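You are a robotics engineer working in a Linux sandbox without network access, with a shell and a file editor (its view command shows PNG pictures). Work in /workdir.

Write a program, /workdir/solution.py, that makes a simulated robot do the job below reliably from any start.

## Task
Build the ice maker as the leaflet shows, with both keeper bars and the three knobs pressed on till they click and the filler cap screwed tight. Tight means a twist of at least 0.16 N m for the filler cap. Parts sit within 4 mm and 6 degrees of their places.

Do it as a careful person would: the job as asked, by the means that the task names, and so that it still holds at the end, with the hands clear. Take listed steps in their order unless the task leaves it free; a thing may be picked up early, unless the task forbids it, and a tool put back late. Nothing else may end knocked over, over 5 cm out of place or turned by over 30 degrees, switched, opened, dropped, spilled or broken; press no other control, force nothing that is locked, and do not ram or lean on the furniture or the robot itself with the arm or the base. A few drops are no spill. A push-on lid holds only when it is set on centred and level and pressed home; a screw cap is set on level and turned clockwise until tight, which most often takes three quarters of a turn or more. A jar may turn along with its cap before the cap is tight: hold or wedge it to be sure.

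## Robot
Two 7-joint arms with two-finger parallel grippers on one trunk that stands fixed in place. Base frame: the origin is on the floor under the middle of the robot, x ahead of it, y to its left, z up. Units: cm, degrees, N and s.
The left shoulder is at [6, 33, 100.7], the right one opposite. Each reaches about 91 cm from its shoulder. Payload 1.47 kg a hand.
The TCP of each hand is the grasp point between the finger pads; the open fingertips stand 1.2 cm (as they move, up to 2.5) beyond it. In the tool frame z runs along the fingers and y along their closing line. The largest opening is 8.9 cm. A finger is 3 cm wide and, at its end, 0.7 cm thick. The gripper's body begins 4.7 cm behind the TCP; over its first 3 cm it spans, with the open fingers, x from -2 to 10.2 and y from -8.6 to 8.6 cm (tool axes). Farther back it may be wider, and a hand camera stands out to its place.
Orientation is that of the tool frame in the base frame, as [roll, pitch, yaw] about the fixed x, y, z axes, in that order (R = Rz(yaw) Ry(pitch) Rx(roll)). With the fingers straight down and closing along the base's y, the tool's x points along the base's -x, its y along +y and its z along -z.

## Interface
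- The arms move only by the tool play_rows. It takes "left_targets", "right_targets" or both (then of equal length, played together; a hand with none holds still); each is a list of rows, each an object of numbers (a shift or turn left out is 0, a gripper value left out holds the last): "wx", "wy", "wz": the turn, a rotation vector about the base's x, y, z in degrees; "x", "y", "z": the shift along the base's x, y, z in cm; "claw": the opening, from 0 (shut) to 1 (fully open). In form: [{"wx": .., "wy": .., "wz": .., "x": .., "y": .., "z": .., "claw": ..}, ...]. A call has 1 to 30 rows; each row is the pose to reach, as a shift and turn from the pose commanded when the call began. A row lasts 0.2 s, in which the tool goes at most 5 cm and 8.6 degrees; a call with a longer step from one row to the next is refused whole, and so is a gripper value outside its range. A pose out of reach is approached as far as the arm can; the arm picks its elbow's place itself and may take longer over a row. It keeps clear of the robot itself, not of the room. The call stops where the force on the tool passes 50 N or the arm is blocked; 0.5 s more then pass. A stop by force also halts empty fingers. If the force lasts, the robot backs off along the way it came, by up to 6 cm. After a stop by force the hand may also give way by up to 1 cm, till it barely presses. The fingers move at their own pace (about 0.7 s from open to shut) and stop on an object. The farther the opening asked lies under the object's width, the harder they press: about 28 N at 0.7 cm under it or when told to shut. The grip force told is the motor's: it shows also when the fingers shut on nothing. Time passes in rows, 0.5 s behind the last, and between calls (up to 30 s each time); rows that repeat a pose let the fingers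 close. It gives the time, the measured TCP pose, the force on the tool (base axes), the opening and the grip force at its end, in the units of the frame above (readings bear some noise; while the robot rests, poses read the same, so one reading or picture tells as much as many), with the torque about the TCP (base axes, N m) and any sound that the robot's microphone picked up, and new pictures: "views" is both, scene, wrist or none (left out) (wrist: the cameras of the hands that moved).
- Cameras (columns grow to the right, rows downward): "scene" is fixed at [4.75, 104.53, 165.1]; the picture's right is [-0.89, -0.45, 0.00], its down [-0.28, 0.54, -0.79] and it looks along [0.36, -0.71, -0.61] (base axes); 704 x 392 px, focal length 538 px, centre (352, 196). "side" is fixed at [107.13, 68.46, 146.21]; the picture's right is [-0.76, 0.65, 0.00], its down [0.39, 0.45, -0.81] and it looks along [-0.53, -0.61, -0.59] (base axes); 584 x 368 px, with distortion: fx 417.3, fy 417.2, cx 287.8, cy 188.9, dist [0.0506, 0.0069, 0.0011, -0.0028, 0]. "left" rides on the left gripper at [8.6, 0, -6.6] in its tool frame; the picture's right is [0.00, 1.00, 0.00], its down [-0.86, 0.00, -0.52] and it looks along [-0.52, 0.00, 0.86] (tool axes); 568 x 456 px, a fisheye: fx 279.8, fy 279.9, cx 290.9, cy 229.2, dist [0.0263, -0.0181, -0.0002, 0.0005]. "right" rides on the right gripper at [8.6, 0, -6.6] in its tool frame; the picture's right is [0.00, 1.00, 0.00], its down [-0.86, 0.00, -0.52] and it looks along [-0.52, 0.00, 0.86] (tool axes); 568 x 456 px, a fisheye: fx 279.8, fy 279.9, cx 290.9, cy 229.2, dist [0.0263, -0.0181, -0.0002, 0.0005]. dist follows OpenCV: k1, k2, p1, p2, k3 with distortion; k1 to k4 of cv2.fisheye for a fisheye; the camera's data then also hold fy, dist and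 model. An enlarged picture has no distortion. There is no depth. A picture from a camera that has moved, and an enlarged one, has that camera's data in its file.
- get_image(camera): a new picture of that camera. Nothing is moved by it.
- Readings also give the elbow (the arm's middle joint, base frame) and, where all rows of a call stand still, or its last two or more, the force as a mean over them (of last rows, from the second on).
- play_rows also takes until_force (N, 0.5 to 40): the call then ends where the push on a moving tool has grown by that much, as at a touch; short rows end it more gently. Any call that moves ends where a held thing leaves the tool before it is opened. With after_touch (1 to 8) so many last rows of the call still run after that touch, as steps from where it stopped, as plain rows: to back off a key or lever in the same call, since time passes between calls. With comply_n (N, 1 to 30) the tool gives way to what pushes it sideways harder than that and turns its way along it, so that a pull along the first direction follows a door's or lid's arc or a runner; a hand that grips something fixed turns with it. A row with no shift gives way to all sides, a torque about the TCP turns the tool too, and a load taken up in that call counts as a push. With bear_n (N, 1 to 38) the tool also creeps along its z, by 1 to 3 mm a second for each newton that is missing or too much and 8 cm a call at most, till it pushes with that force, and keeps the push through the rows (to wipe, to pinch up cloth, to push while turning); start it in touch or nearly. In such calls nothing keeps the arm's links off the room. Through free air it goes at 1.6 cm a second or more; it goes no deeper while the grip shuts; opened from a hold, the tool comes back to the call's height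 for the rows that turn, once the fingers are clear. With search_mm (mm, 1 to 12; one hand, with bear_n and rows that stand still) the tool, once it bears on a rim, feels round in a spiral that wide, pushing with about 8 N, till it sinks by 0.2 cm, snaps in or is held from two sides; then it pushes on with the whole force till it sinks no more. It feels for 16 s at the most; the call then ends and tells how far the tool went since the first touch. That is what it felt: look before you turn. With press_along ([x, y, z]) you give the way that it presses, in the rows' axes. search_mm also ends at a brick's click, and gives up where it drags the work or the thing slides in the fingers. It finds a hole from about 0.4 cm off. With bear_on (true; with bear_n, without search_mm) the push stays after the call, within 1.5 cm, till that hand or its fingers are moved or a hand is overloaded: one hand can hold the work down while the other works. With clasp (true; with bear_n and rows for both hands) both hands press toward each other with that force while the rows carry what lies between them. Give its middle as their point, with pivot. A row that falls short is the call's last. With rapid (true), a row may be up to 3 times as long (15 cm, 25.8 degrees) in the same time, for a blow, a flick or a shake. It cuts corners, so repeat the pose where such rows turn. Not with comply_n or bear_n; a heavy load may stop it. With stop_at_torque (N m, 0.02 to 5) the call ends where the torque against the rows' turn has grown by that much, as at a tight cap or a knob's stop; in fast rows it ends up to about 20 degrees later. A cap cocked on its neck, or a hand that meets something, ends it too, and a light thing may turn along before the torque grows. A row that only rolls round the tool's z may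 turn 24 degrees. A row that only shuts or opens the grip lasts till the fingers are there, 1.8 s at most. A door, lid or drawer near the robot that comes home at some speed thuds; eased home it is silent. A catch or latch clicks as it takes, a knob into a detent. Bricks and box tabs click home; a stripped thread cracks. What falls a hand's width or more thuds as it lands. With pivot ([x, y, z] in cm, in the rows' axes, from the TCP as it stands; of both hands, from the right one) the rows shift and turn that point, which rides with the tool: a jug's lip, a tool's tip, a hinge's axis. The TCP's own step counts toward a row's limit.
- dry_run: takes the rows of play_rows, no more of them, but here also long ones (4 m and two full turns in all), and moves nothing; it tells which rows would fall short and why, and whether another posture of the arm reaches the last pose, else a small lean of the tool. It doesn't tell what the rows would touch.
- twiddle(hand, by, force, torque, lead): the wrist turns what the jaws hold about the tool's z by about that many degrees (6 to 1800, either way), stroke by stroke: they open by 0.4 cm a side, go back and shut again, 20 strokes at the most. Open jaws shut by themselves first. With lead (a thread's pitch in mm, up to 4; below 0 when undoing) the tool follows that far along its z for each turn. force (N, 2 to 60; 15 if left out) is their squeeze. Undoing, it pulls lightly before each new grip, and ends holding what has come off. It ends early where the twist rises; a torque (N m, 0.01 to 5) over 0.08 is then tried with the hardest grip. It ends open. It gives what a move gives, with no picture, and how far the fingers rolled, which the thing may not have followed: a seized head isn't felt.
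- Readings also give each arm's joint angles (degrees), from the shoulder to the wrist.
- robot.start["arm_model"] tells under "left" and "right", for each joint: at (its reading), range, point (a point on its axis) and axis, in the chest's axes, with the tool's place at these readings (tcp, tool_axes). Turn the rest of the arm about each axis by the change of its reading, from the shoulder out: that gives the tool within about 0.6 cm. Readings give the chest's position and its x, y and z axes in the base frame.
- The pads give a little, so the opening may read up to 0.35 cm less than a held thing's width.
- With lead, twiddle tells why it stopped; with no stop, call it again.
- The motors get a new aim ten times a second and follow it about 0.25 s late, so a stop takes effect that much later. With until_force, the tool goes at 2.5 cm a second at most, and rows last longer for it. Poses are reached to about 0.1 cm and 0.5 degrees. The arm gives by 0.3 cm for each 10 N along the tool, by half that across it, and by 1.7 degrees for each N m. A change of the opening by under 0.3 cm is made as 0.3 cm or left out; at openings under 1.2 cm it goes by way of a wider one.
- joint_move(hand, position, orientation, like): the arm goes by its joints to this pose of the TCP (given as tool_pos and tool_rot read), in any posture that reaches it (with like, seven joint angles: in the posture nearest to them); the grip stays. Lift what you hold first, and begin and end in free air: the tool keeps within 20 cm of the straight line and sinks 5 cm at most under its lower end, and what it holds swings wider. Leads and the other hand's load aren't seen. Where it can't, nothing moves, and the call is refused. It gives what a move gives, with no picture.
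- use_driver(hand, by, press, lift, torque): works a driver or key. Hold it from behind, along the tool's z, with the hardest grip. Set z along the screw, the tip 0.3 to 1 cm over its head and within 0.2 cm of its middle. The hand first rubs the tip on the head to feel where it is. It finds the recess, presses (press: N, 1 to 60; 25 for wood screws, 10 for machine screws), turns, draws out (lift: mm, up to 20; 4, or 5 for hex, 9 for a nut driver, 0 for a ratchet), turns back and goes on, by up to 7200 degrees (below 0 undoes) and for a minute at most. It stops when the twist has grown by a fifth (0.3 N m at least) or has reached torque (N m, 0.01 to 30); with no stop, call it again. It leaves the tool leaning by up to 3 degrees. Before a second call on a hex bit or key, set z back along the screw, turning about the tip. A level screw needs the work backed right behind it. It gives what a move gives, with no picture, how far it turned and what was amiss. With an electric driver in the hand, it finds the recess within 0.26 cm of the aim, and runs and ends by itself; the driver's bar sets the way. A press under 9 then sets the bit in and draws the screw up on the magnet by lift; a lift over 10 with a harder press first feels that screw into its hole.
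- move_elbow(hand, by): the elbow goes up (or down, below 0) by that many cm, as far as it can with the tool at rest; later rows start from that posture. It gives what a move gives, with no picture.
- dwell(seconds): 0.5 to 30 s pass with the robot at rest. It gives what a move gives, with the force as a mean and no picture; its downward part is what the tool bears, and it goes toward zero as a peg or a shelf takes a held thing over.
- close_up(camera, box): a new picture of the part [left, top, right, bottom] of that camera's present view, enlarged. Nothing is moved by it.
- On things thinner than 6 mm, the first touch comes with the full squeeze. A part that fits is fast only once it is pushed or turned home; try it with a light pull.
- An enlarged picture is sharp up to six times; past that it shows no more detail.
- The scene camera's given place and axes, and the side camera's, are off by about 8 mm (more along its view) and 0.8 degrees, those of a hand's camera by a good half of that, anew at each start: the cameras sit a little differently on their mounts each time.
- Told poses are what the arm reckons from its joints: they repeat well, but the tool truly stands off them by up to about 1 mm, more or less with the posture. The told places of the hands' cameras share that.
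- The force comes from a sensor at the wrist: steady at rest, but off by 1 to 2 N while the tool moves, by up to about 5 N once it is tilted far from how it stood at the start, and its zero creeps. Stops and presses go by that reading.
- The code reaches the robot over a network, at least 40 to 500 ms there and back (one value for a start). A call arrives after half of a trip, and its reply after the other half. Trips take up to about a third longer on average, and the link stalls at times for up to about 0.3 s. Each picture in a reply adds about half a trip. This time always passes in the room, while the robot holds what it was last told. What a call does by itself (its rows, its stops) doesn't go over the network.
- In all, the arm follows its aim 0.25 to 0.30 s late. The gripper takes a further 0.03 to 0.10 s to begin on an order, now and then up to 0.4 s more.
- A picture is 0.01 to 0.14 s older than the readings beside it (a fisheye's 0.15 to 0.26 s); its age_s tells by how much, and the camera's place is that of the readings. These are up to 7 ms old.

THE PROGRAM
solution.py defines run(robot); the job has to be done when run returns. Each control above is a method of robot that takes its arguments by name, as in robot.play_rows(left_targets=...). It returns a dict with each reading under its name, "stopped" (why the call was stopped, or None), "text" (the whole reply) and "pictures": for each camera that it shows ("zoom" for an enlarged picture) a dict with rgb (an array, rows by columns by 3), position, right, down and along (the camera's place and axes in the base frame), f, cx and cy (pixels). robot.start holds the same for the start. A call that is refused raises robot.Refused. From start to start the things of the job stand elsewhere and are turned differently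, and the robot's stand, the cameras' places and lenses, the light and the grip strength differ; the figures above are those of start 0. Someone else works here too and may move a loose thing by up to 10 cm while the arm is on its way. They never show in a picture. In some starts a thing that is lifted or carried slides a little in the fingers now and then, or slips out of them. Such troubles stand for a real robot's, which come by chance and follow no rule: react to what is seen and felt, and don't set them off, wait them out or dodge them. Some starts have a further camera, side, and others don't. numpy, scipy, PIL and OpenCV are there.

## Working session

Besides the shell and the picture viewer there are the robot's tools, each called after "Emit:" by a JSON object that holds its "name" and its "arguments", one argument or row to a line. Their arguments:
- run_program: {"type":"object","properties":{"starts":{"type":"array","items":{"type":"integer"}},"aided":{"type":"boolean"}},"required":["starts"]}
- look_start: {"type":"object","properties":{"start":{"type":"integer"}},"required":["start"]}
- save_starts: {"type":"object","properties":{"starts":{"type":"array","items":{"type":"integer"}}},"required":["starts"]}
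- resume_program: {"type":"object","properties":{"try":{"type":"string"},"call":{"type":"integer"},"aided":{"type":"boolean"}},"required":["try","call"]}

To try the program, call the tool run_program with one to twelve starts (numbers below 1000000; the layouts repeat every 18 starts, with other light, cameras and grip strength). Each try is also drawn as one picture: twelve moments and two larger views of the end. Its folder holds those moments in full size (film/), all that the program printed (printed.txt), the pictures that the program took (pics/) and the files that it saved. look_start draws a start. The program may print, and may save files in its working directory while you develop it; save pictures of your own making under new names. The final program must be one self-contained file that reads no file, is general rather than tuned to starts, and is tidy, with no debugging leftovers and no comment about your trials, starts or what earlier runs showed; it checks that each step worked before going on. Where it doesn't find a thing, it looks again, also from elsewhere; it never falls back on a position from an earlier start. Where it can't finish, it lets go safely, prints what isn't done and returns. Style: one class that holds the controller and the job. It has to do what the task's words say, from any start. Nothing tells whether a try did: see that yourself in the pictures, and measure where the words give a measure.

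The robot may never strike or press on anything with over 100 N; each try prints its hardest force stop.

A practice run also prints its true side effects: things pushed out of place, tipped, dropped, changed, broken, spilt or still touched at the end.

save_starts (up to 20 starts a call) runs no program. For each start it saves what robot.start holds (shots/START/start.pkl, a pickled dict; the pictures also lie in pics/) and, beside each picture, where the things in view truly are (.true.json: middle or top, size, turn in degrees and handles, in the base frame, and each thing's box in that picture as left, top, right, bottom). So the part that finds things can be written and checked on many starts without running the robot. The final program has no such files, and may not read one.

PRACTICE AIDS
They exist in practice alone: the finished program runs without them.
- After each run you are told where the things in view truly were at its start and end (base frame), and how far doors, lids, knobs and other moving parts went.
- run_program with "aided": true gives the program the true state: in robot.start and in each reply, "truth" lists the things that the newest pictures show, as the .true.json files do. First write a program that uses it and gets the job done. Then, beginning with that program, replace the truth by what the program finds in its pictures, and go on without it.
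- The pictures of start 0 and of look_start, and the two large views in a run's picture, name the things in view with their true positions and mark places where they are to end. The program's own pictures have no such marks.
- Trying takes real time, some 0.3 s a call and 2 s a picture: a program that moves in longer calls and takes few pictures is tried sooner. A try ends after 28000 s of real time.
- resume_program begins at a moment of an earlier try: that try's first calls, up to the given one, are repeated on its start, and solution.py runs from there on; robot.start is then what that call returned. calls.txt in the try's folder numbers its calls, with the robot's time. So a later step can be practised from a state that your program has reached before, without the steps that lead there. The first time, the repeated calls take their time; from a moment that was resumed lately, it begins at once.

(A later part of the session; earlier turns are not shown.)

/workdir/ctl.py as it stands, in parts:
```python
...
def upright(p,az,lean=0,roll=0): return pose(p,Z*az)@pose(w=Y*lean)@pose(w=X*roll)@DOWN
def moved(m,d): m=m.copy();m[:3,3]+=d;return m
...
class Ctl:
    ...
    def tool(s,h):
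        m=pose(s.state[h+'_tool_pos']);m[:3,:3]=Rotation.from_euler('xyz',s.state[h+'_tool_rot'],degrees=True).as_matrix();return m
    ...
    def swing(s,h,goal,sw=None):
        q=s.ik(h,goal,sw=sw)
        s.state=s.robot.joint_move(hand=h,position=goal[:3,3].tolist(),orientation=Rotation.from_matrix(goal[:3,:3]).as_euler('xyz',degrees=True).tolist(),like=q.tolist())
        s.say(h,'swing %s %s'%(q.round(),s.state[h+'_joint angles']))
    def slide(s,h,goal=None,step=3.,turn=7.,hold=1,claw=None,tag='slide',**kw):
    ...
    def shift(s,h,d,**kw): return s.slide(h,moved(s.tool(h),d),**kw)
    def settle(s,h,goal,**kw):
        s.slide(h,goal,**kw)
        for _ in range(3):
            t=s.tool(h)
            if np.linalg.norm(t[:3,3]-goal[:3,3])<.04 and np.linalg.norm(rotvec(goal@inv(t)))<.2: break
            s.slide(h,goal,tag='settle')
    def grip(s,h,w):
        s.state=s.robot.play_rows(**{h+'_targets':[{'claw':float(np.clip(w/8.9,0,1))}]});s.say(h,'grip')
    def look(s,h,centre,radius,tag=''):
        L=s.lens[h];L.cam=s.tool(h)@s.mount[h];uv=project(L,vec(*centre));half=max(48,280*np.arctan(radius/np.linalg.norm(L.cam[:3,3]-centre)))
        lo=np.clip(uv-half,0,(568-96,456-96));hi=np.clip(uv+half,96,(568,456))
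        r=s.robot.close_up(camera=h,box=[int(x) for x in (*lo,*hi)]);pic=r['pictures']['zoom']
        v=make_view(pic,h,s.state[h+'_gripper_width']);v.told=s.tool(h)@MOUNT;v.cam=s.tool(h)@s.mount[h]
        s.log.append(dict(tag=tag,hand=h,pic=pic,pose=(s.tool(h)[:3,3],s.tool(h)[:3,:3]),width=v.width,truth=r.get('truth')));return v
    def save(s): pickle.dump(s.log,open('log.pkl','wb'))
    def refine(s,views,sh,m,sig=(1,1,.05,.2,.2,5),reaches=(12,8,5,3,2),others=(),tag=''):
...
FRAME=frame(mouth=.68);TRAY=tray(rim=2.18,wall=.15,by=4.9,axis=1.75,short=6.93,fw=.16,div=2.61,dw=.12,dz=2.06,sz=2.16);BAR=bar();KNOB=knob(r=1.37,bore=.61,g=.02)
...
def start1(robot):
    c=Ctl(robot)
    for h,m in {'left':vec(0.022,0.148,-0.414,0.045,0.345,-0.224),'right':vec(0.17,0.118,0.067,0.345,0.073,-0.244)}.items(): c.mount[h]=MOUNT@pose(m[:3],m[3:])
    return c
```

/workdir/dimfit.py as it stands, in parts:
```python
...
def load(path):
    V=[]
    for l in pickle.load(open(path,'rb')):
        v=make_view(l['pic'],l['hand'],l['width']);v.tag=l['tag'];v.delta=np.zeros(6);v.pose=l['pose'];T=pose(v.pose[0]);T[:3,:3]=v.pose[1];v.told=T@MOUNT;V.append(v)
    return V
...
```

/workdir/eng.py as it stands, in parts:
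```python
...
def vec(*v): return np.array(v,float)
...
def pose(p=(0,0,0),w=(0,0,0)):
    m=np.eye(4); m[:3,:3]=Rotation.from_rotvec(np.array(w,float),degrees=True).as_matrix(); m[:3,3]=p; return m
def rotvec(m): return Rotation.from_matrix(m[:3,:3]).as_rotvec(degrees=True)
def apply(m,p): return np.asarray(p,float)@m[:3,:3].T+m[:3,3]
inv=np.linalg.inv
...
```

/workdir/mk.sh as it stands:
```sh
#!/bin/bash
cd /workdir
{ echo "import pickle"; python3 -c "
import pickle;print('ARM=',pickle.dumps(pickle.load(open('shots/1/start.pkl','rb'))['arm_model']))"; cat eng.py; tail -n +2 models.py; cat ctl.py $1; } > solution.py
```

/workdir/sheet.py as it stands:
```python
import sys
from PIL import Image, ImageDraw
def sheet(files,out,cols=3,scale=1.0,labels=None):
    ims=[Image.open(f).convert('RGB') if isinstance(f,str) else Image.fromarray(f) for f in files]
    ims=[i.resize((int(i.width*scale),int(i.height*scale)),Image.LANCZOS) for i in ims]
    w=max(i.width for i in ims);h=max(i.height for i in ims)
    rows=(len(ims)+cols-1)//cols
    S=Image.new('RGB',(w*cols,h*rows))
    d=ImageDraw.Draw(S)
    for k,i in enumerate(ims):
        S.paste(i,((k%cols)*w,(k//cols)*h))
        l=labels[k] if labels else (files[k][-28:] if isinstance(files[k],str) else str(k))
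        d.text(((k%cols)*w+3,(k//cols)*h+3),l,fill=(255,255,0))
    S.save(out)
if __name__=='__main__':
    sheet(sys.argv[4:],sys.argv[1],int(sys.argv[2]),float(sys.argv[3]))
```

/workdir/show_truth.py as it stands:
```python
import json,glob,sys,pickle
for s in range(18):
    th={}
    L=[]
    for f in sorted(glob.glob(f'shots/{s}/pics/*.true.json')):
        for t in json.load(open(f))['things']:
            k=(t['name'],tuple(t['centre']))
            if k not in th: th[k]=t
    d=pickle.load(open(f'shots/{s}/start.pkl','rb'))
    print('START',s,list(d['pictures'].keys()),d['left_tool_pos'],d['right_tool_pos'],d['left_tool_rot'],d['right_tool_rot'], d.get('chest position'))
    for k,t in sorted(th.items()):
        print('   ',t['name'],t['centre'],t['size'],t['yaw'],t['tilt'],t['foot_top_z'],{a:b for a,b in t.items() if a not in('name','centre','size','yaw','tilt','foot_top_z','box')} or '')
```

```bash
cd /workdir && python3 -c "
import pickle
L=pickle.load(open('runs/007_start1/log.pkl','rb'))
for l in L:
    print(l['pose'][0].round(2),[ (t.get('centre'),t.get('yaw'),t.get('tilt')) for t in (l['truth'] or []) if 'frame' in str(t.get('name')) or 'drawer' in str(t.get('name'))])
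"; python3 sheet.py v/a.png 3 1 runs/007_start1/pics/041_zoom.png runs/007_start1/pics/051_zoom.png runs/007_start1/pics/055_zoom.png
```

```text
[53.87 16.46 84.68] [([51.2, 10.7, 82.0], -25.0, 0), ([41.3, 43.6, 77.0], 98.0, 0)]
[57.34  8.95 87.64] [([51.0, 8.9, 84.9], -90.0, 0), ([41.3, 43.6, 77.0], 98.0, 0)]
[47.69 44.52 82.43] [([51.0, 9.0, 80.0], -90.0, 0), ([41.3, 43.7, 81.0], 98.0, 0)]
[28.86  9.14 92.8 ] [([51.0, 9.0, 80.0], -90.0, 0), ([35.2, 9.0, 91.2], -90.0, 1)]
[28.79  9.39 79.71] [([51.0, 9.0, 80.0], -90.0, 0), ([35.2, 9.3, 78.2], -90.0, 1)]
[38.72  9.18 78.41] [([54.5, 8.8, 80.0], -91.0, 0), ([45.1, 9.1, 76.9], -90.0, 1)]
[34.5   9.23 77.22] [([54.5, 8.8, 80.0], -91.0, 0), ([45.0, 9.0, 76.5], -91.0, 3)]
[42.73  9.   77.21] [([54.5, 8.8, 80.0], -91.0, 0), ([50.5, 8.9, 76.7], -91.0, 0)]
[39.03  9.08 91.29] [([54.5, 8.8, 80.0], -91.0, 0), ([50.5, 8.9, 76.7], -91.0, 0)]
```

View /workdir/v/a.png

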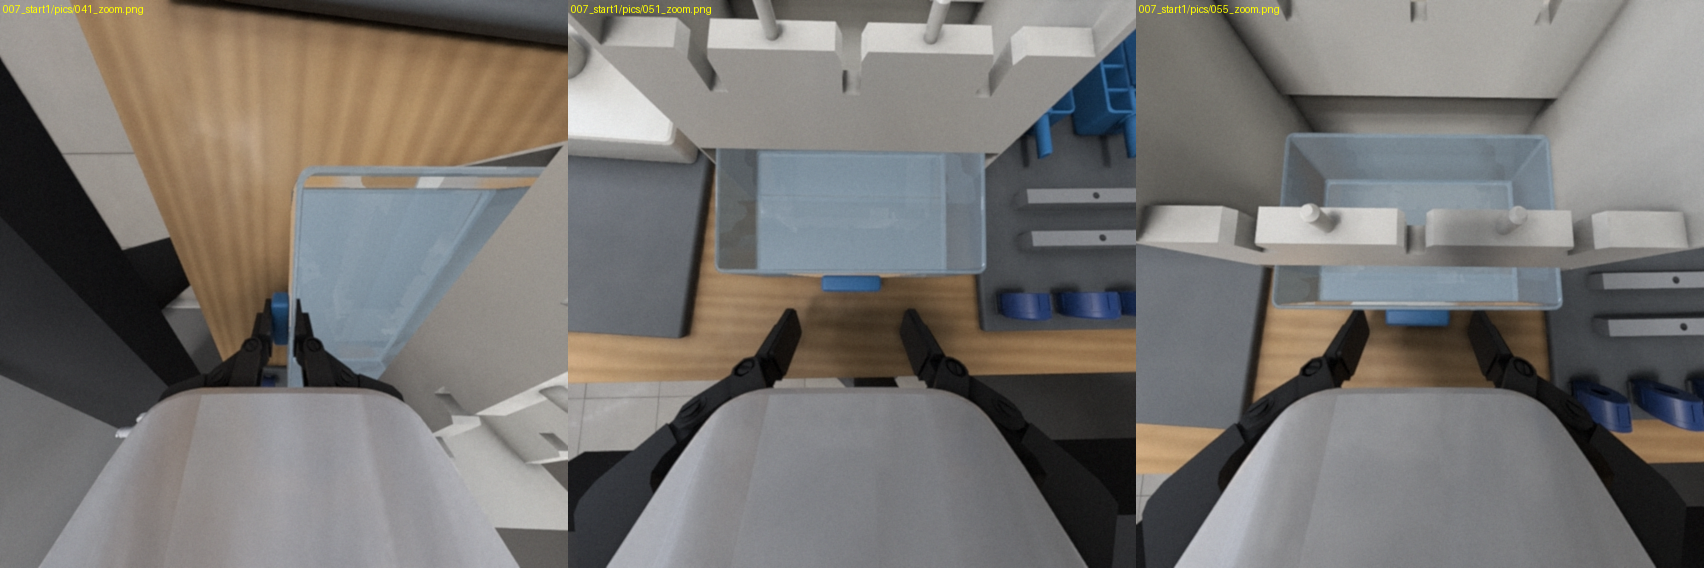

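```bash
cd /workdir
tail -3 runs/007_start1/calls.txt | cut -c1-200; python3 show_truth.py 2>/dev/null | sed -n 1,40p | cut -c1-250; python3 -c "
import json,glob
for t in json.load(open(glob.glob('shots/1/pics/*side.true.json')[0])): print(t)" | cut -c1-220
```

```text
45 83.3 s play_rows
46 85.2 s play_rows
47 85.5 s close_up
START 0 ['scene', 'right', 'left', 'side'] [38.66, 6.33, 112.67] [35.62, -29.52, 109.33] [180.0, 0.0, -180.0] [-180.0, -0.2, -179.7] [0.01, 0.02, 100.7]
    filler cap [47.7, -35.5, 76.1] [5.0, 5.0, 3.1] 9.0 13 [73.9, 78.2] 
    ice drawer [58.3, 41.4, 77.0] [20.0, 14.6, 4.4] -98.0 0 [74.8, 79.2] 
    ice maker cover [73.4, 32.4, 76.8] [22.0, 14.8, 4.1] -99.0 0 [74.8, 78.9] 
    ice maker frame [63.7, 5.3, 80.0] [21.2, 14.0, 12.0] -37.0 0 [74.0, 86.0] 
    ice tray [73.1, -23.0, 76.5] [5.6, 3.5, 16.1] -90.0 90 [74.8, 78.3] 
    ice tray [73.1, -14.2, 76.5] [5.6, 3.5, 16.1] -90.0 90 [74.8, 78.3] 
    ice tray [73.2, -31.8, 76.5] [5.6, 3.5, 16.1] -90.0 90 [74.8, 78.3] 
    keeper bar [57.4, -23.0, 75.4] [20.0, 1.4, 1.2] -90.0 0 [74.8, 76.0] 
    keeper bar [61.6, -23.0, 75.4] [20.0, 1.4, 1.2] -90.0 0 [74.8, 76.0] 
    twist knob [51.2, -22.4, 76.2] [2.7, 2.7, 2.2] -90.0 90 [74.8, 77.5] 
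    twist knob [51.2, -16.8, 76.2] [2.7, 2.7, 2.2] -90.0 90 [74.8, 77.5] 
    twist knob [51.2, -11.2, 76.2] [2.7, 2.7, 2.2] -90.0 90 [74.8, 77.5] 
    water strainer [47.2, -27.4, 75.9] [4.0, 4.0, 3.0] -172.0 22 [73.7, 78.1] 
START 1 ['scene', 'right', 'left', 'side'] [49.94, 9.65, 103.47] [50.01, -34.64, 109.37] [180.0, 0.0, -179.9] [-179.9, 0.0, -179.9] [0.01, 0.0, 100.7]
    filler cap [35.0, -29.8, 76.3] [5.0, 5.0, 3.1] -170.0 0 [74.8, 77.9] 
    ice drawer [41.3, 43.6, 77.0] [20.0, 14.6, 4.4] 98.0 0 [74.8, 79.2] 
    ice maker cover [59.6, 35.6, 76.8] [22.0, 14.8, 4.1] -95.0 0 [74.8, 78.9] 
    ice maker frame [51.2, 10.7, 80.0] [21.2, 14.0, 12.0] -25.0 0 [74.0, 86.0] 
    ice maker leaflet [83.5, 14.9, 87.3] [42.0, 19.3, 26.5] -95.0 0 [74.0, 100.5] 
    ice maker parts board [50.0, -18.0, 74.5] [28.0, 33.0, 1.1] -90.0 0 [74.0, 75.1] 
    ice maker top board [50.7, 36.4, 74.4] [24.0, 33.0, 0.8] -95.0 0 [74.0, 74.8] 
    ice tray [58.1, -18.0, 76.5] [5.6, 3.5, 16.1] -90.0 90 [74.8, 78.3] 
    ice tray [58.1, -9.2, 76.5] [5.6, 3.5, 16.1] -90.0 90 [74.8, 78.3] 
    ice tray [58.2, -26.8, 76.5] [5.6, 3.5, 16.1] -90.0 90 [74.8, 78.3] 
    keeper bar [42.4, -18.0, 75.4] [20.0, 1.4, 1.2] -90.0 0 [74.8, 76.0] 
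    keeper bar [46.6, -18.0, 75.4] [20.0, 1.4, 1.2] -90.0 0 [74.8, 76.0] 
    twist knob [36.2, -17.4, 76.2] [2.7, 2.7, 2.2] -90.0 90 [74.8, 77.5] 
    twist knob [36.2, -11.8, 76.2] [2.7, 2.7, 2.2] -90.0 90 [74.8, 77.5] 
    twist knob [36.2, -6.2, 76.2] [2.7, 2.7, 2.2] -90.0 90 [74.8, 77.5] 
    water strainer [36.5, -23.0, 76.3] [4.0, 4.0, 3.0] -90.0 0 [74.8, 77.8] 
START 2 ['scene', 'right', 'left', 'side'] [38.18, 8.88, 111.32] [38.95, -25.0, 111.38] [-179.9, 0.0, -179.9] [180.0, 0.0, 180.0] [-0.01, 0.01, 100.72]
    filler cap [48.5, -35.5, 76.1] [5.0, 5.0, 3.1] 174.0 13 [73.8, 78.4] 
    ice drawer [53.5, 36.0, 77.0] [20.0, 14.6, 4.4] -91.0 0 [74.8, 79.2] 
    ice maker cover [73.6, 31.8, 76.8] [22.0, 14.8, 4.1] 94.0 3 [74.0, 79.5] 
    ice maker frame [65.1, 5.6, 80.0] [21.2, 14.0, 12.0] -12.0 0 [74.0, 86.0] 
    ice tray [73.1, -13.7, 76.5] [5.6, 3.5, 16.1] -89.0 90 [74.8, 78.3] 
    ice tray [73.2, -22.5, 76.5] [5.6, 3.5, 16.1] -89.0 90 [74.8, 78.3] 
    ice tray [73.4, -31.3, 76.5] [5.6, 3.5, 16.1] -89.0 90 [74.8, 78.3] 
    keeper bar [57.5, -22.7, 75.4] [20.0, 1.4, 1.2] -89.0 0 [74.8, 76.0] 
time_s
things
```

```bash
cd /workdir && cat >> ctl.py <<'E'
def tru(c,name,near=None):
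    T=[t for t in (c.robot.get_image(camera='side').get('truth') or []) if name in t['name']]
    if near is not None: T.sort(key=lambda t:np.linalg.norm(vec(*t['centre'])[:len(near)]-near))
    print('TRUTH',[(t['name'],t['centre'],t['yaw'],t['tilt']) for t in T]);return T
FREE=(1,1,1,5,5,5)
E
cat > e6.py <<'E'
def run(robot):
    c=start1(robot);h='left'
    F=pose((54.5,8.8,74),Z*-91)
    P=lambda y:F@upright((0,y-2.1,3.3),270,35)
    c.slide(h,P(-11));c.slide(h,P(-6.0),step=.3,until_force=6,hold=3);c.slide(h,P(-9));c.shift(h,Z*14)
    v=c.look(h,apply(F,(0,0,6)),14);F=c.refine([v],FRAME,F,reaches=(20,16,12,8,5,3,2),tag='frame');D=c.refine([v],DRAWER,F@pose((0,0,.5)),others=[(FRAME,F)],tag='drawer');print('rel',(inv(F)@D)[:3,3])
    tru(c,'frame');tru(c,'drawer')
    G=upright((0,6.3,8.7),0)
    c.swing(h,moved(F@G,Z*10));c.grip(h,4.5)
    c.slide(h,F@G,until_force=8);c.grip(h,0);c.shift(h,Z*1.5,step=.5,hold=3)
    F=pose((46,11,74),Z*0)
    c.slide(h,moved(F@G,Z*1.5),turn=5,hold=2);c.slide(h,moved(F@G,Z*-.2),step=.3,until_force=5)
    c.grip(h,4.5);c.shift(h,Z*12);c.swing(h,upright((45,40,100),180));tru(c,'frame');tru(c,'drawer')
    h='right'
    for k,(y,x) in enumerate(((-9.2,6.6),(-18,0),(-26.8,-6.6))):
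        T=pose((59.2,y,74.8),Z*-90);G=upright((0,0,4.8),270)
        c.swing(h,moved(T@G,Z*7));c.grip(h,2.5)
        v=c.look(h,apply(T,(0,-1,1.5)),10);T=c.refine([v],TRAY,T,tag='tray')
        c.slide(h,moved(T@G,Z*2));c.slide(h,T@G,step=.5,until_force=6);c.grip(h,0);c.shift(h,Z*4,step=1)
        v=c.look(h,apply(T,(0,0,5.5)),10);T=c.refine([v],TRAY,moved(T,Z*4),sig=(.3,.3,.3,3,3,3),tag='heldtray');held=inv(c.tool(h))@T
        c.shift(h,Z*11)
        S=pose((x,0,6.65))
        c.swing(h,moved(F@S@inv(held),Z*8));c.slide(h,moved(F@S@inv(held),Z*3))
        v=c.look(h,apply(F,(x/2,0,9)),12);T=c.refine([v],TRAY,c.tool(h)@held,sig=(.3,.3,.3,3,3,3),tag='heldtray');held=inv(c.tool(h))@T
        F=c.refine([v],FRAME,F,others=[(TRAY,T)],tag='frame')
        c.slide(h,moved(F@S@inv(held),Z*1.6));c.slide(h,moved(F@S@inv(held),Z*-.3),step=.3,until_force=4)
        print('tray rel',(inv(F)@c.tool(h)@held)[:3,3])
        c.grip(h,2.5);c.shift(h,Z*6)
        v=c.look(h,apply(F,(x/2,0,9)),12);T=c.refine([v],TRAY,F@S,sig=(.3,.3,.3,3,3,3),others=[(FRAME,F)],tag='tray');print('tray rel',(inv(F)@T)[:3,3],rotvec(inv(F)@T))
        c.shift(h,Z*6)
    tru(c,'tray');tru(c,'frame');print('F',F.round(4).tolist())
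    c.save()
E
./mk.sh e6.py
```

```text
(no output)
```

Emit:
{"name": "resume_program", "arguments": {
  "try": "007_start1",
  "call": 47,
  "aided": true
}}

```text
start 1: the program ran to its end; ended at 200 s after 75 calls; force stops 0; side effects: none; picture: runs/008_start1/film.png
truly, at the start (base frame, cm): ice maker frame middle [51.2, 10.7, 80.0], turned -25.0 degrees; ice drawer middle [41.3, 43.6, 77.0], turned 98.0 degrees; ice tray middle [58.1, -9.2, 76.5], turned -90.0 degrees; ice tray middle [58.1, -18.0, 76.5], turned -90.0 degrees; ice tray middle [58.2, -26.8, 76.5], turned -90.0 degrees; ice maker cover middle [59.6, 35.6, 76.8], turned -95.0 degrees; water strainer middle [36.5, -23.0, 76.3], turned -90.0 degrees; keeper bar middle [46.6, -18.0, 75.4], turned -90.0 degrees; keeper bar middle [42.4, -18.0, 75.4], turned -90.0 degrees; twist knob middle [36.2, -6.2, 76.2], turned -90.0 degrees; twist knob middle [36.2, -11.8, 76.2], turned -90.0 degrees; twist knob middle [36.2, -17.4, 76.2], turned -90.0 degrees; filler cap middle [35.0, -29.8, 76.3], turned -170.0 degrees; ice maker parts board middle [50.0, -18.0, 74.5], turned -90.0 degrees; ice maker leaflet middle [83.5, 14.9, 87.3], turned -95.0 degrees; ice maker top board middle [50.7, 36.4, 74.4], turned -95.0 degrees
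truly, at the end (base frame, cm): ice maker frame middle [46.0, 11.0, 80.0], turned 0.0 degrees; ice drawer middle [46.0, 10.3, 76.7], turned 0.0 degrees; ice tray middle [52.7, 9.9, 82.3], turned 0.0 degrees; ice tray middle [46.1, 9.8, 82.3], turned 0.0 degrees; ice tray middle [39.5, 9.9, 82.3], turned 0.0 degrees; ice maker cover middle [59.6, 35.6, 76.8], turned -95.0 degrees; water strainer middle [36.5, -23.0, 76.3], turned -90.0 degrees; keeper bar middle [46.6, -18.0, 75.4], turned -90.0 degrees; keeper bar middle [42.4, -18.0, 75.4], turned -90.0 degrees; twist knob middle [36.2, -6.2, 76.2], turned -90.0 degrees; twist knob middle [36.2, -11.8, 76.2], turned -90.0 degrees; twist knob middle [36.2, -17.4, 76.2], turned -90.0 degrees; filler cap middle [35.0, -29.8, 76.3], turned -170.0 degrees; ice maker top board middle [50.7, 36.4, 74.4], turned -95.0 degrees; ice maker parts board middle [50.0, -18.0, 74.5], turned -90.0 degrees
.2, 0.1, -0.3] T [-0.04, -0.04, 0.0] w 2.48 0.0 t 179.6 
slide right [59.25, -26.77, 79.61] [179.9, 0.1, 0.0] F [-0.2, 0.2, -0.2] T [-0.04, -0.04, 0.0] w 2.48 0.1 t 181.4 
grip right [59.25, -26.78, 79.61] [-180.0, 0.1, 0.0] F [-0.3, 0.1, -0.2] T [-0.03, -0.04, 0.0] w 0.4 25.9 t 182.5 
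slide right [59.25, -26.84, 83.56] [-180.0, 0.1, 0.0] F [-0.1, 0.6, -0.8] T [-0.1, 0.0, -0.02] w 0.4 26.2 t 184.2 
FIT heldtray [ 59.388 -26.81   78.741] [  1.73  -0.24 -89.98] moved [ 0.114  0.001 -0.017] [ 1.   -1.25 -0.  ] good 0.88 of 200
slide right [59.28, -26.81, 94.63] [-180.0, 0.1, 0.0] F [-0.1, 0.3, -0.6] T [-0.06, -0.02, -0.01] w 0.4 25.9 t 186.3 
swing [-77. -30. 119.  99.  27.  68. -55.] [-75.9, -31.3, 117.6, 98.7, 27.7, 68.3, -55.5] right [39.47, 10.86, 93.5] [178.8, 1.4, 89.9] F [-0.2, 0.2, -0.8] T [-0.04, -0.03, -0.01] w 0.4 25.6 t 188.9 
slide right [39.35, 11.08, 88.44] [179.2, 1.6, 90.0] F [-0.1, 0.4, -0.5] T [-0.06, -0.01, -0.01] w 0.4 26.1 t 191.0 
FIT heldtray [39.38  11.085 83.604] [-0.84 -0.48  0.01] moved [-0.007 -0.007 -0.015] [-0.6  -0.63 -0.01] good 0.92 of 200
FIT frame [46.068 11.034 74.006] [0.02 0.02 0.08] moved [0.014 0.051 0.013] [0.1  0.04 0.1 ] good 0.92 of 709
slide right [39.46, 10.94, 87.14] [179.7, 0.8, 90.0] F [-0.2, 0.2, -0.4] T [-0.04, -0.02, -0.01] w 0.4 25.6 t 192.5 
slide right [39.51, 10.97, 85.39] [179.7, 0.3, 90.0] F [-0.4, 0.0, 0.0] T [0.0, -0.03, 0.01] w 0.4 25.7 t 194.9 ["stopped in row 8 (right hand): the force on the tool changed by as much as was asked; the commanded pose now lies on the row's line, as far along as the tool got"]
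tray rel [-6.57155051  0.0617522   6.54723859]
grip right [39.51, 10.97, 85.39] [179.8, 0.3, 90.0] F [-0.3, 0.2, -0.2] T [-0.02, -0.03, 0.0] w 2.48 0.1 t 196.1 
slide right [39.46, 10.97, 91.43] [179.7, 0.2, 90.0] F [-0.2, 0.3, -0.5] T [-0.04, -0.02, -0.01] w 2.48 0.0 t 197.4 
FIT tray [39.51  11.009 80.45 ] [-0.04  0.25 -0.17] moved [ 0.041 -0.014 -0.208] [-0.06  0.23 -0.25] good 0.94 of 373
tray rel [-6.55924422 -0.01386793  6.44195417] [-0.05588709  0.22745053 -0.24597985]
slide right [39.49, 10.97, 97.44] [179.7, 0.2, 90.0] F [0.0, 0.2, -0.7] T [-0.03, 0.0, -0.01] w 2.48 0.0 t 199.1 
TRUTH [('ice tray', [52.7, 9.9, 82.3], 0.0, 90), ('ice tray', [46.1, 9.8, 82.3], 0.0, 90), ('ice tray', [39.5, 9.9, 82.3], 0.0, 90)]
TRUTH [('ice maker frame', [46.0, 11.0, 80.0], 0.0, 0)]
F [[1.0, -0.0013, 0.0003, 46.0676], [0.0013, 1.0, -0.0003, 11.0338], [-0.0003, 0.0003, 1.0, 74.0061], [0.0, 0.0, 0.0, 1.0]]
```

```bash
cd /workdir && grep -E "FIT|rel|stopped|TRUTH|sound|heard" runs/008_start1/printed.txt | head -28 | cut -c1-200; head -5 runs/008_start1/printed.txt | cut -c1-200; cd runs/008_start1; ls *.png; cd ../..; python3 sheet.py v/a.png 4 0.8 runs/008_start1/fit0[1-9]*.png runs/008_start1/fit1[0-7]*.png
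```

```text
FIT frame [54.911  8.829 73.98 ] [ -0.14  -0.13 -90.8 ] moved [ 0.411  0.029 -0.02 ] [-0.17  0.01  0.2 ] good 0.89 of 968
FIT drawer [54.98   8.904 74.469] [-6.000e-02 -5.500e-01 -9.086e+01] moved [ 0.068  0.074 -0.01 ] [-0.22 -0.31 -0.06] good 0.86 of 333
rel [-0.07461185  0.0672199   0.49006478]
TRUTH [('ice maker frame', [54.8, 8.8, 80.0], -91.0, 0)]
TRUTH [('ice drawer', [54.1, 8.8, 76.7], -91.0, 0)]
slide left [46.02, 17.31, 82.74] [-179.7, 0.2, 180.0] F [-0.2, 0.3, -3.3] T [0.17, -0.11, 0.0] w 1.4 27.7 t 116.0 ["stopped in row 7 (left hand): the force on the tool changed by as much as was asked;
TRUTH [('ice maker frame', [46.0, 11.0, 80.0], 0.0, 0)]
TRUTH [('ice drawer', [46.0, 10.3, 76.7], 0.0, 0)]
FIT tray [59.286 -9.184 74.782] [  0.11   0.19 -90.  ] moved [ 0.086  0.016 -0.018] [ 0.19  0.05 -0.  ] good 0.85 of 390
FIT heldtray [59.327 -9.158 78.77 ] [  1.57  -0.14 -89.87] moved [ 0.041  0.026 -0.012] [ 0.71 -1.14  0.12] good 0.86 of 197
FIT heldtray [52.59  10.914 83.457] [ 0.63 -0.74  0.1 ] moved [ 0.015  0.044 -0.125] [ 1.04 -0.74  0.07] good 0.87 of 198
FIT frame [46.041 11.013 73.972] [-0.05 -0.07 -0.01] moved [ 0.041  0.013 -0.028] [-0.05 -0.07 -0.01] good 0.98 of 700
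slide right [52.67, 11.22, 85.63] [179.8, 2.0, 90.0] F [-0.6, 0.3, 0.2] T [0.0, -0.04, 0.01] w 0.4 25.6 t 146.7 ["stopped in row 8 (right hand): the force on the tool changed by as much as was asked; 
tray rel [6.64502911 0.08968806 6.66651536]
FIT tray [52.69  11.02  80.456] [-0.29 -0.08  0.07] moved [ 0.058  0.002 -0.174] [-0.24 -0.01  0.08] good 0.90 of 383
tray rel [6.65761808e+00 2.07476194e-03 6.47598199e+00] [-0.23961441 -0.0140987   0.07870265]
FIT tray [ 59.286 -17.991  74.775] [ 7.000e-02  1.200e-01 -8.999e+01] moved [ 0.086  0.009 -0.025] [0.12 0.03 0.01] good 0.82 of 387
FIT heldtray [ 59.371 -17.991  78.81 ] [  2.     0.1  -89.75] moved [ 0.085 -0.     0.036] [ 1.22 -1.25  0.22] good 0.88 of 200
FIT heldtray [45.992 11.079 83.524] [-0.59 -0.63 -0.28] moved [-0.006  0.01  -0.015] [-0.11 -0.57 -0.14] good 0.88 of 200
FIT frame [46.054 10.983 73.993] [-0.08 -0.02 -0.02] moved [ 0.013 -0.03   0.021] [-0.04  0.05 -0.02] good 0.95 of 682
slide right [46.09, 10.95, 85.44] [179.9, 1.3, 90.1] F [0.2, 0.2, 0.2] T [-0.02, 0.03, -0.02] w 0.4 25.4 t 171.0 ["stopped in row 8 (right hand): the force on the tool changed by as much as was asked;
tray rel [1.57305714e-02 4.86396981e-03 6.64066168e+00]
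FIT tray [46.085 10.922 80.489] [-0.07  0.16  0.12] moved [ 0.034 -0.07  -0.154] [0.01 0.18 0.15] good 0.90 of 380
tray rel [ 0.03412339 -0.07003171  6.49541374] [0.01139184 0.17926625 0.14704819]
FIT tray [ 59.274 -26.811  74.758] [-3.000e-02 -5.000e-02 -8.999e+01] moved [ 0.074 -0.011 -0.042] [-0.05 -0.01  0.01] good 0.86 of 390
FIT heldtray [ 59.388 -26.81   78.741] [  1.73  -0.24 -89.98] moved [ 0.114  0.001 -0.017] [ 1.   -1.25 -0.  ] good 0.88 of 200
FIT heldtray [39.38  11.085 83.604] [-0.84 -0.48  0.01] moved [-0.007 -0.007 -0.015] [-0.6  -0.63 -0.01] good 0.92 of 200
FIT frame [46.068 11.034 74.006] [0.02 0.02 0.08] moved [0.014 0.051 0.013] [0.1  0.04 0.1 ] good 0.92 of 709
slide left [41.4, 9.02, 77.23] [180.0, -35.1, -0.9] F [0.1, 0.2, -0.1] T [-0.02, 0.02, -0.03] w 8.88 0.0 t 87.5 
slide left [46.36, 8.97, 77.35] [180.0, -35.1, -0.9] F [-0.1, 0.1, 0.0] T [-0.02, 0.01, -0.03] w 8.88 0.1 t 92.2 
slide left [43.47, 9.02, 77.27] [180.0, -35.1, -0.9] F [0.2, 0.2, -0.1] T [-0.02, 0.02, -0.03] w 8.88 0.1 t 93.3 
slide left [43.41, 8.99, 91.32] [180.0, -35.0, -1.0] F [0.0, -0.1, -0.3] T [0.0, -0.01, -0.01] w 8.88 0.0 t 95.3 
FIT frame [54.911  8.829 73.98 ] [ -0.14  -0.13 -90.8 ] moved [ 0.411  0.029 -0.02 ] [-0.17  0.01  0.2 ] good 0.89 of 968
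film.png
fit01_frame.png
fit02_drawer.png
fit03_tray.png
fit04_heldtray.png
fit05_heldtray.png
fit06_frame.png
fit07_tray.png
fit08_tray.png
fit09_heldtray.png
fit10_heldtray.png
fit11_frame.png
fit12_tray.png
fit13_tray.png
fit14_heldtray.png
fit15_heldtray.png
fit16_frame.png
fit17_tray.png
```

View /workdir/v/a.png

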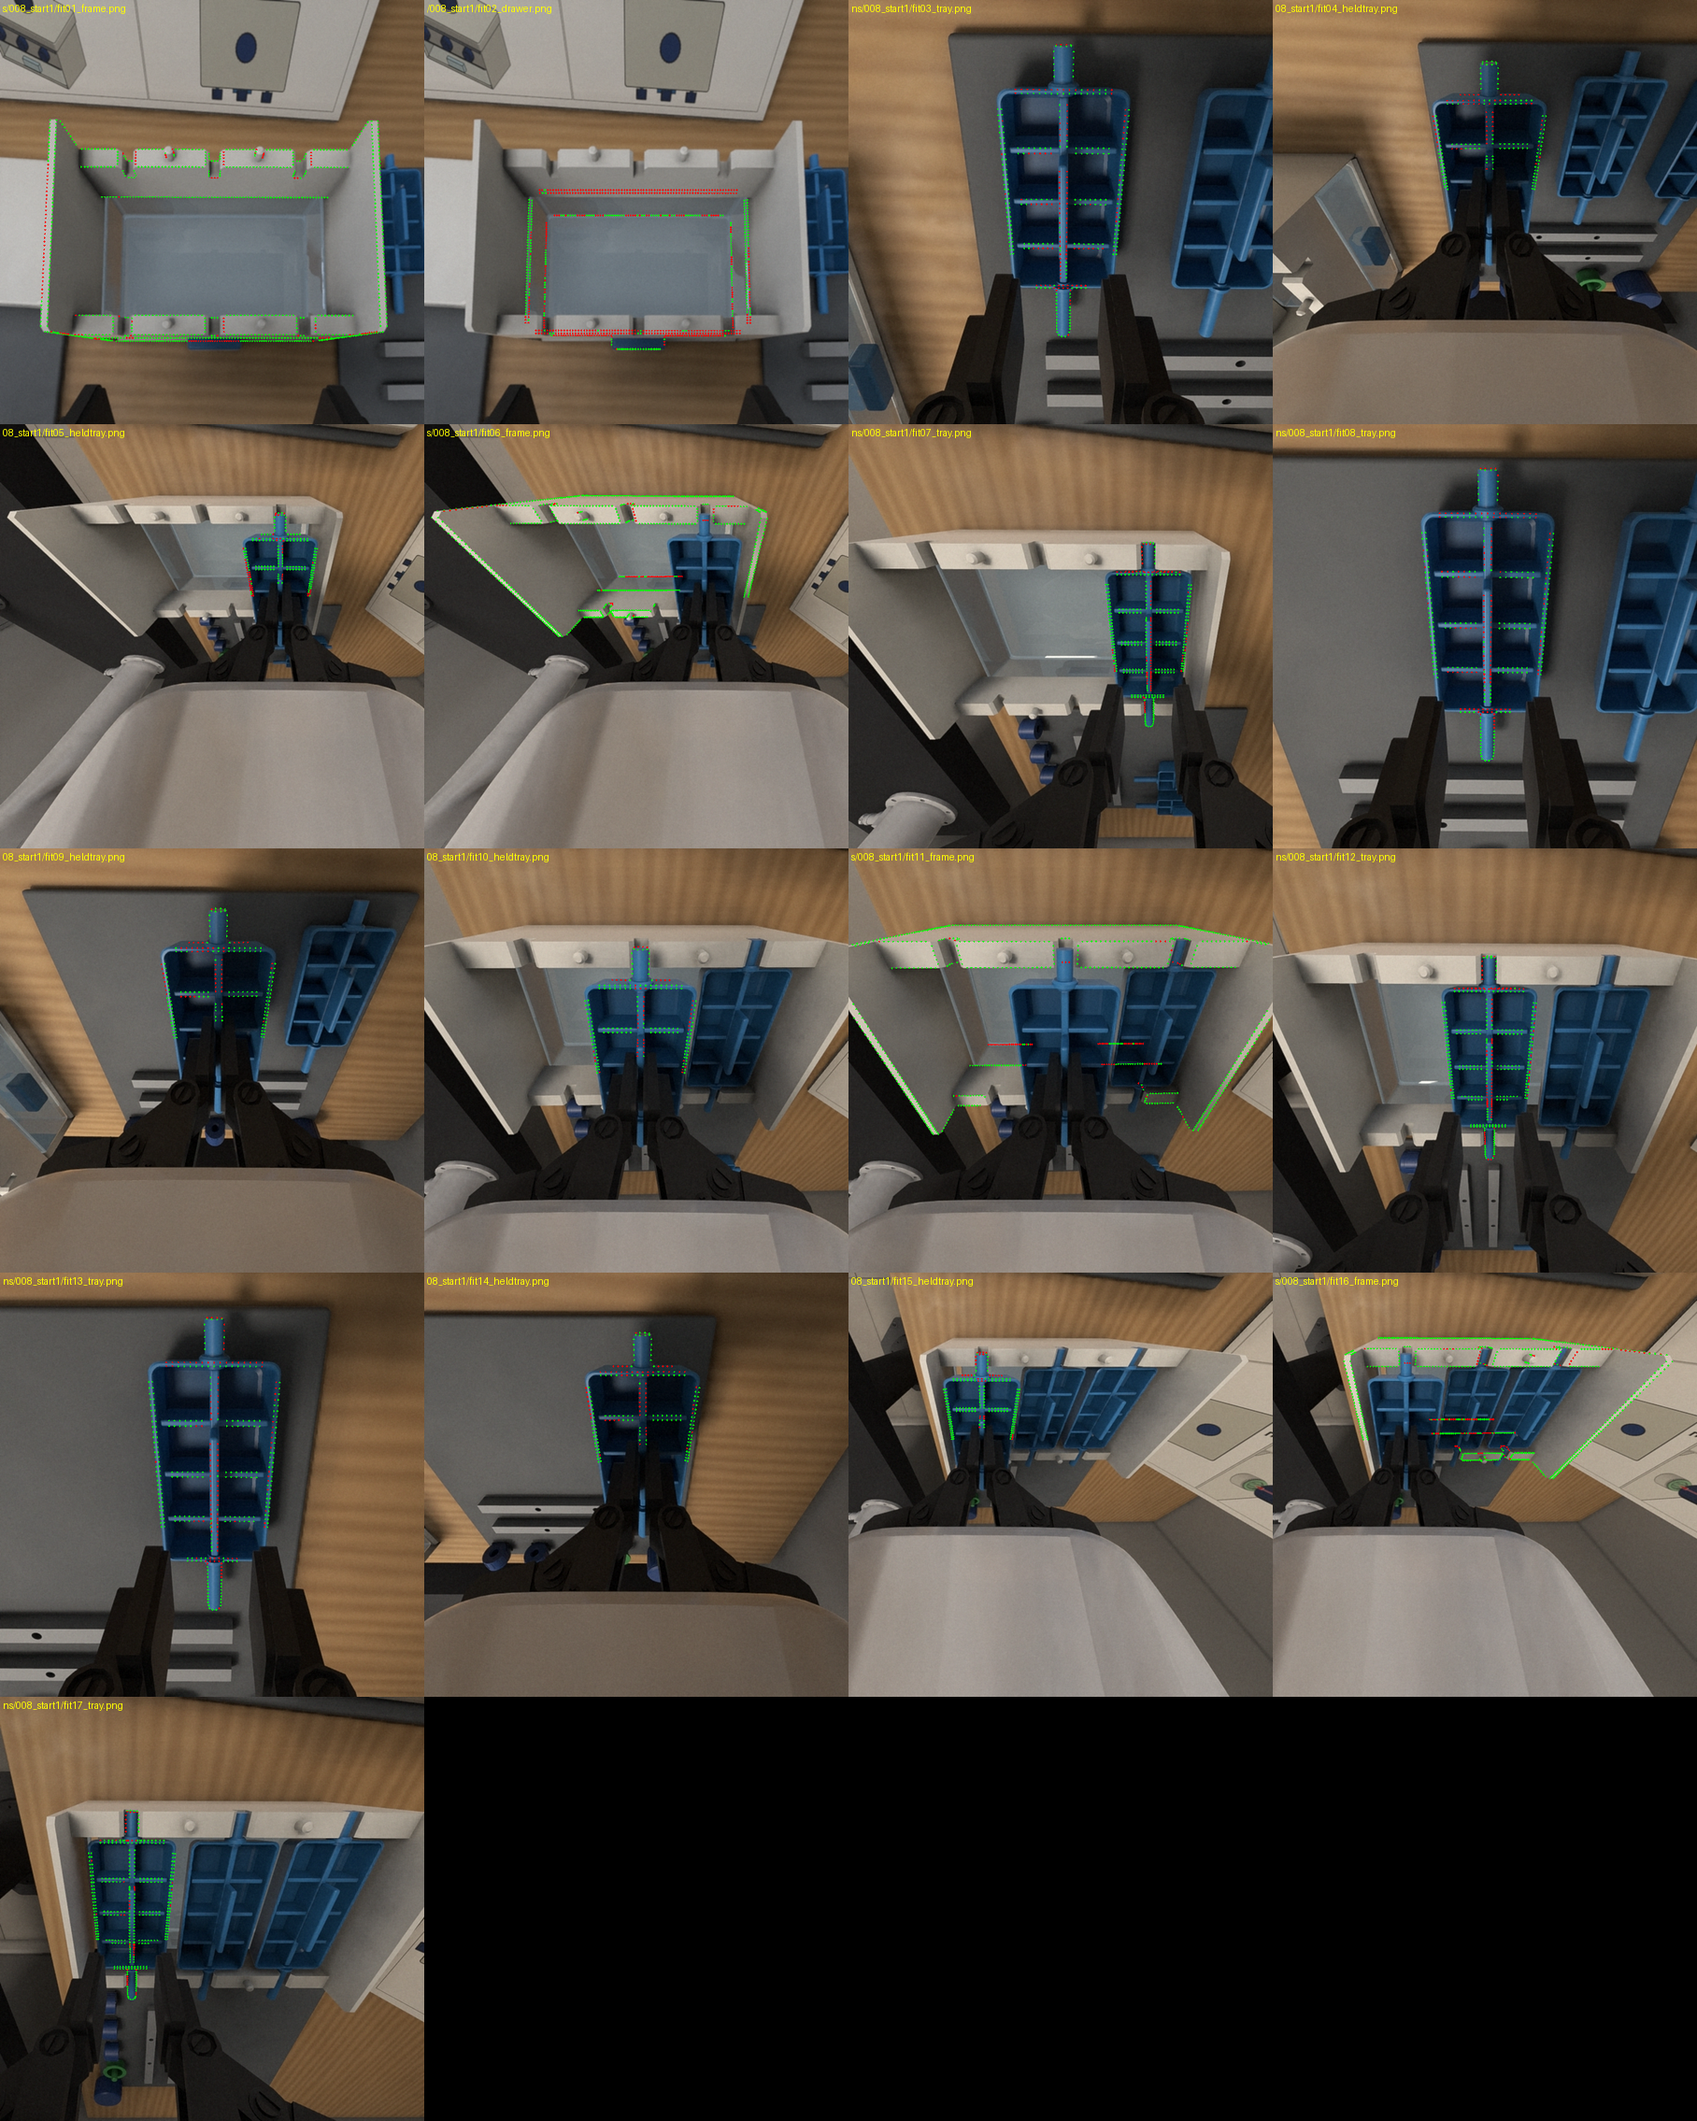

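```bash
cd /workdir && tail -1 runs/008_start1/calls.txt; cat > e7.py <<'E'
def run(robot):
    c=start1(robot);h='right'
    F=pose((46.05,11.02,74),Z*0)
    for k,(x,y) in enumerate(((46.6,6.3),(42.4,-6.3))):
        B=pose((x,-18,74.8),Z*-90);G=upright((0,0,2.75),180)
        c.swing(h,moved(B@G,Z*15));c.grip(h,3);c.slide(h,moved(B@G,Z*7))
        v=c.look(h,apply(B,(3,0,1)),10);B=c.refine([v],BAR,B,tag='bar')
        c.slide(h,moved(B@G,Z*2));c.slide(h,B@G,step=.5,until_force=6);c.grip(h,0);c.shift(h,Z*16)
        held=inv(B@G)@B
        S=pose((0,y,9.2),Z*0)
        c.swing(h,moved(F@S@inv(held),Z*8));c.slide(h,moved(F@S@inv(held),Z*3.2))
        v=c.look(h,apply(F,(5,y,11)),9);B=c.refine([v],BAR,c.tool(h)@held,sig=(.3,.03,.3,.2,3,.2),tag='heldbar');held=inv(c.tool(h))@B;print('held',held[:3,3],rotvec(held))
        F=c.refine([v],FRAME,F,others=[(BAR,B)],tag='frame')
        c.settle(h,moved(F@S@inv(held),Z*1.2));c.slide(h,moved(F@S@inv(held),Z*-.3),step=.2,until_force=5)
        print('bar rel',(inv(F)@c.tool(h)@held)[:3,3])
        for n in (10,20,30):
            c.slide(h,hold=8,bear_n=n,tag='bear%d'%n);print('bar rel',(inv(F)@c.tool(h)@held)[:3,3])
        c.grip(h,3);c.shift(h,Z*6)
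        v=c.look(h,apply(F,(3,y,10)),10);B=c.refine([v],BAR,F@S,sig=(.3,.3,.5,3,3,3),others=[(FRAME,F)],tag='bar');print('bar rel',(inv(F)@B)[:3,3],rotvec(inv(F)@B))
        c.shift(h,Z*6)
    tru(c,'bar');tru(c,'frame');print('F',F.round(4).tolist())
    c.save()
E
./mk.sh e7.py
```

```text
122 199.7 s get_image
```

Emit:
{"name": "resume_program", "arguments": {
  "try": "008_start1",
  "call": 122,
  "aided": true
}}

```text
start 1: the program ran to its end; ended at 270 s after 48 calls; force stops 0; side effects: none; picture: runs/009_start1/film.png
truly, at the start (base frame, cm): ice maker frame middle [51.2, 10.7, 80.0], turned -25.0 degrees; ice drawer middle [41.3, 43.6, 77.0], turned 98.0 degrees; ice tray middle [58.1, -9.2, 76.5], turned -90.0 degrees; ice tray middle [58.1, -18.0, 76.5], turned -90.0 degrees; ice tray middle [58.2, -26.8, 76.5], turned -90.0 degrees; ice maker cover middle [59.6, 35.6, 76.8], turned -95.0 degrees; water strainer middle [36.5, -23.0, 76.3], turned -90.0 degrees; keeper bar middle [46.6, -18.0, 75.4], turned -90.0 degrees; keeper bar middle [42.4, -18.0, 75.4], turned -90.0 degrees; twist knob middle [36.2, -6.2, 76.2], turned -90.0 degrees; twist knob middle [36.2, -11.8, 76.2], turned -90.0 degrees; twist knob middle [36.2, -17.4, 76.2], turned -90.0 degrees; filler cap middle [35.0, -29.8, 76.3], turned -170.0 degrees; ice maker parts board middle [50.0, -18.0, 74.5], turned -90.0 degrees; ice maker leaflet middle [83.5, 14.9, 87.3], turned -95.0 degrees; ice maker top board middle [50.7, 36.4, 74.4], turned -95.0 degrees
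truly, at the end (base frame, cm): ice maker frame middle [46.3, 11.4, 80.0], turned 0.0 degrees; ice drawer middle [46.3, 10.6, 76.7], turned 0.0 degrees; ice tray middle [52.9, 10.4, 82.3], turned 0.0 degrees; ice tray middle [46.4, 10.1, 83.0], turned 0.0 degrees; ice tray middle [39.7, 10.2, 82.3], turned 0.0 degrees; ice maker cover middle [59.6, 35.6, 76.8], turned -95.0 degrees; water strainer middle [36.5, -23.0, 76.3], turned -90.0 degrees; keeper bar middle [46.3, 17.7, 83.8], turned 1.0 degrees; keeper bar middle [46.3, 5.0, 84.5], turned -3.0 degrees; twist knob middle [36.2, -6.2, 76.2], turned -90.0 degrees; twist knob middle [36.2, -11.8, 76.2], turned -90.0 degrees; twist knob middle [36.2, -17.4, 76.2], turned -90.0 degrees; filler cap middle [35.0, -29.8, 76.3], turned -170.0 degrees; ice maker top board middle [50.7, 36.4, 74.4], turned -95.0 degrees; ice maker parts board middle [50.0, -18.0, 74.5], turned -90.0 degrees; ice maker leaflet middle [83.5, 14.9, 87.3], turned -95.0 degrees
.12] [-179.8, 0.2, 0.2] F [-0.1, 0.5, -0.7] T [-0.07, -0.01, -0.01] w 1.4 28.0 t 250.5 
FIT heldbar [46.117  4.832 86.396] [0.19 0.07 0.11] moved [0.036 0.013 0.026] [-0.01 -0.13 -0.09] good 0.94 of 93
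held [ 0.03616974 -0.01252332  2.72388967] [ 1.79991559e+02  1.48020479e-01 -2.09605682e-01]
FIT frame [45.987 11.012 74.012] [-0.1   0.13 -0.48] moved [-0.11  -0.081  0.039] [ 0.01  0.11 -0.85] good 0.52 of 363
slide right [46.09, 4.78, 87.44] [-180.0, 1.0, -0.3] F [0.0, 0.9, 4.8] T [-0.06, 0.49, -0.05] w 1.4 28.0 t 252.1 
settle right [46.01, 4.7, 87.3] [-180.0, 0.2, -0.6] F [2.6, 1.4, 5.6] T [-0.03, 0.43, -0.1] w 1.4 27.7 t 253.2 
settle right [46.0, 4.7, 87.29] [-180.0, 0.1, -0.6] F [1.2, 0.3, 9.4] T [-0.06, 0.43, -0.09] w 1.4 28.7 t 254.3 
settle right [46.0, 4.7, 87.29] [180.0, 0.0, -0.6] F [2.6, 0.2, 10.5] T [-0.05, 0.35, -0.16] w 1.4 28.6 t 255.4 
slide right [46.0, 4.69, 87.29] [180.0, 0.0, -0.6] F [0.0, 0.5, 0.1] T [-0.07, -0.08, 0.0] w 1.4 27.8 t 256.7 ["stopped in row 3 (right hand): the force on the tool changed by as much as was asked; the commanded pose now lies on the row's line, as far along as the tool got"]
bar rel [ 0.07783801 -6.32816509 10.54323159]
bear10 right [46.23, 4.8, 87.2] [-179.8, -0.9, -0.8] F [-1.8, -1.7, 9.9] T [-0.06, -0.36, -0.07] w 1.4 27.6 t 259.2 
bar rel [ 0.34998748 -6.20693825 10.45504228]
bear20 right [46.26, 4.83, 86.59] [-179.4, -0.9, -0.6] F [-5.5, -2.5, 20.2] T [-0.04, -0.31, -0.06] w 1.4 28.0 t 261.8 
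bar rel [ 0.38110983 -6.15631507  9.84542185]
bear30 right [46.29, 4.83, 86.58] [-179.3, -0.6, -0.6] F [-8.7, -4.9, 29.4] T [-0.07, -0.07, -0.04] w 1.4 27.9 t 264.3 
bar rel [ 0.39688468 -6.1512619   9.83516713]
grip right [46.37, 4.84, 86.58] [-179.3, -0.7, -0.6] F [-0.3, 0.2, -0.3] T [-0.03, -0.04, 0.01] w 3.0 0.1 t 266.1 
slide right [46.05, 4.73, 90.88] [-179.8, 0.1, -0.6] F [-0.2, 0.2, -0.4] T [-0.03, -0.03, 0.0] w 3.0 0.0 t 267.4 
FIT bar [46.432  4.932 83.962] [-2.59 -4.09 -2.09] moved [0.477 0.203 0.739] [-2.51 -4.22 -1.6 ] good 0.65 of 270
bar rel [ 0.4731379  -6.09383281  9.94036921] [-2.47384006 -4.23514317 -1.61499441]
slide right [45.97, 4.71, 96.8] [-179.8, 0.1, -0.6] F [-0.4, 0.3, -0.4] T [-0.06, -0.06, -0.01] w 3.0 0.0 t 269.1 
TRUTH [('keeper bar', [46.3, 17.7, 83.8], 1.0, 0), ('keeper bar', [46.3, 5.0, 84.5], -3.0, 4)]
TRUTH [('ice maker frame', [46.3, 11.4, 80.0], 0.0, 0)]
F [[1.0, 0.0084, 0.0023, 45.9869], [-0.0084, 1.0, 0.0018, 11.0122], [-0.0023, -0.0018, 1.0, 74.0119], [0.0, 0.0, 0.0, 1.0]]
```

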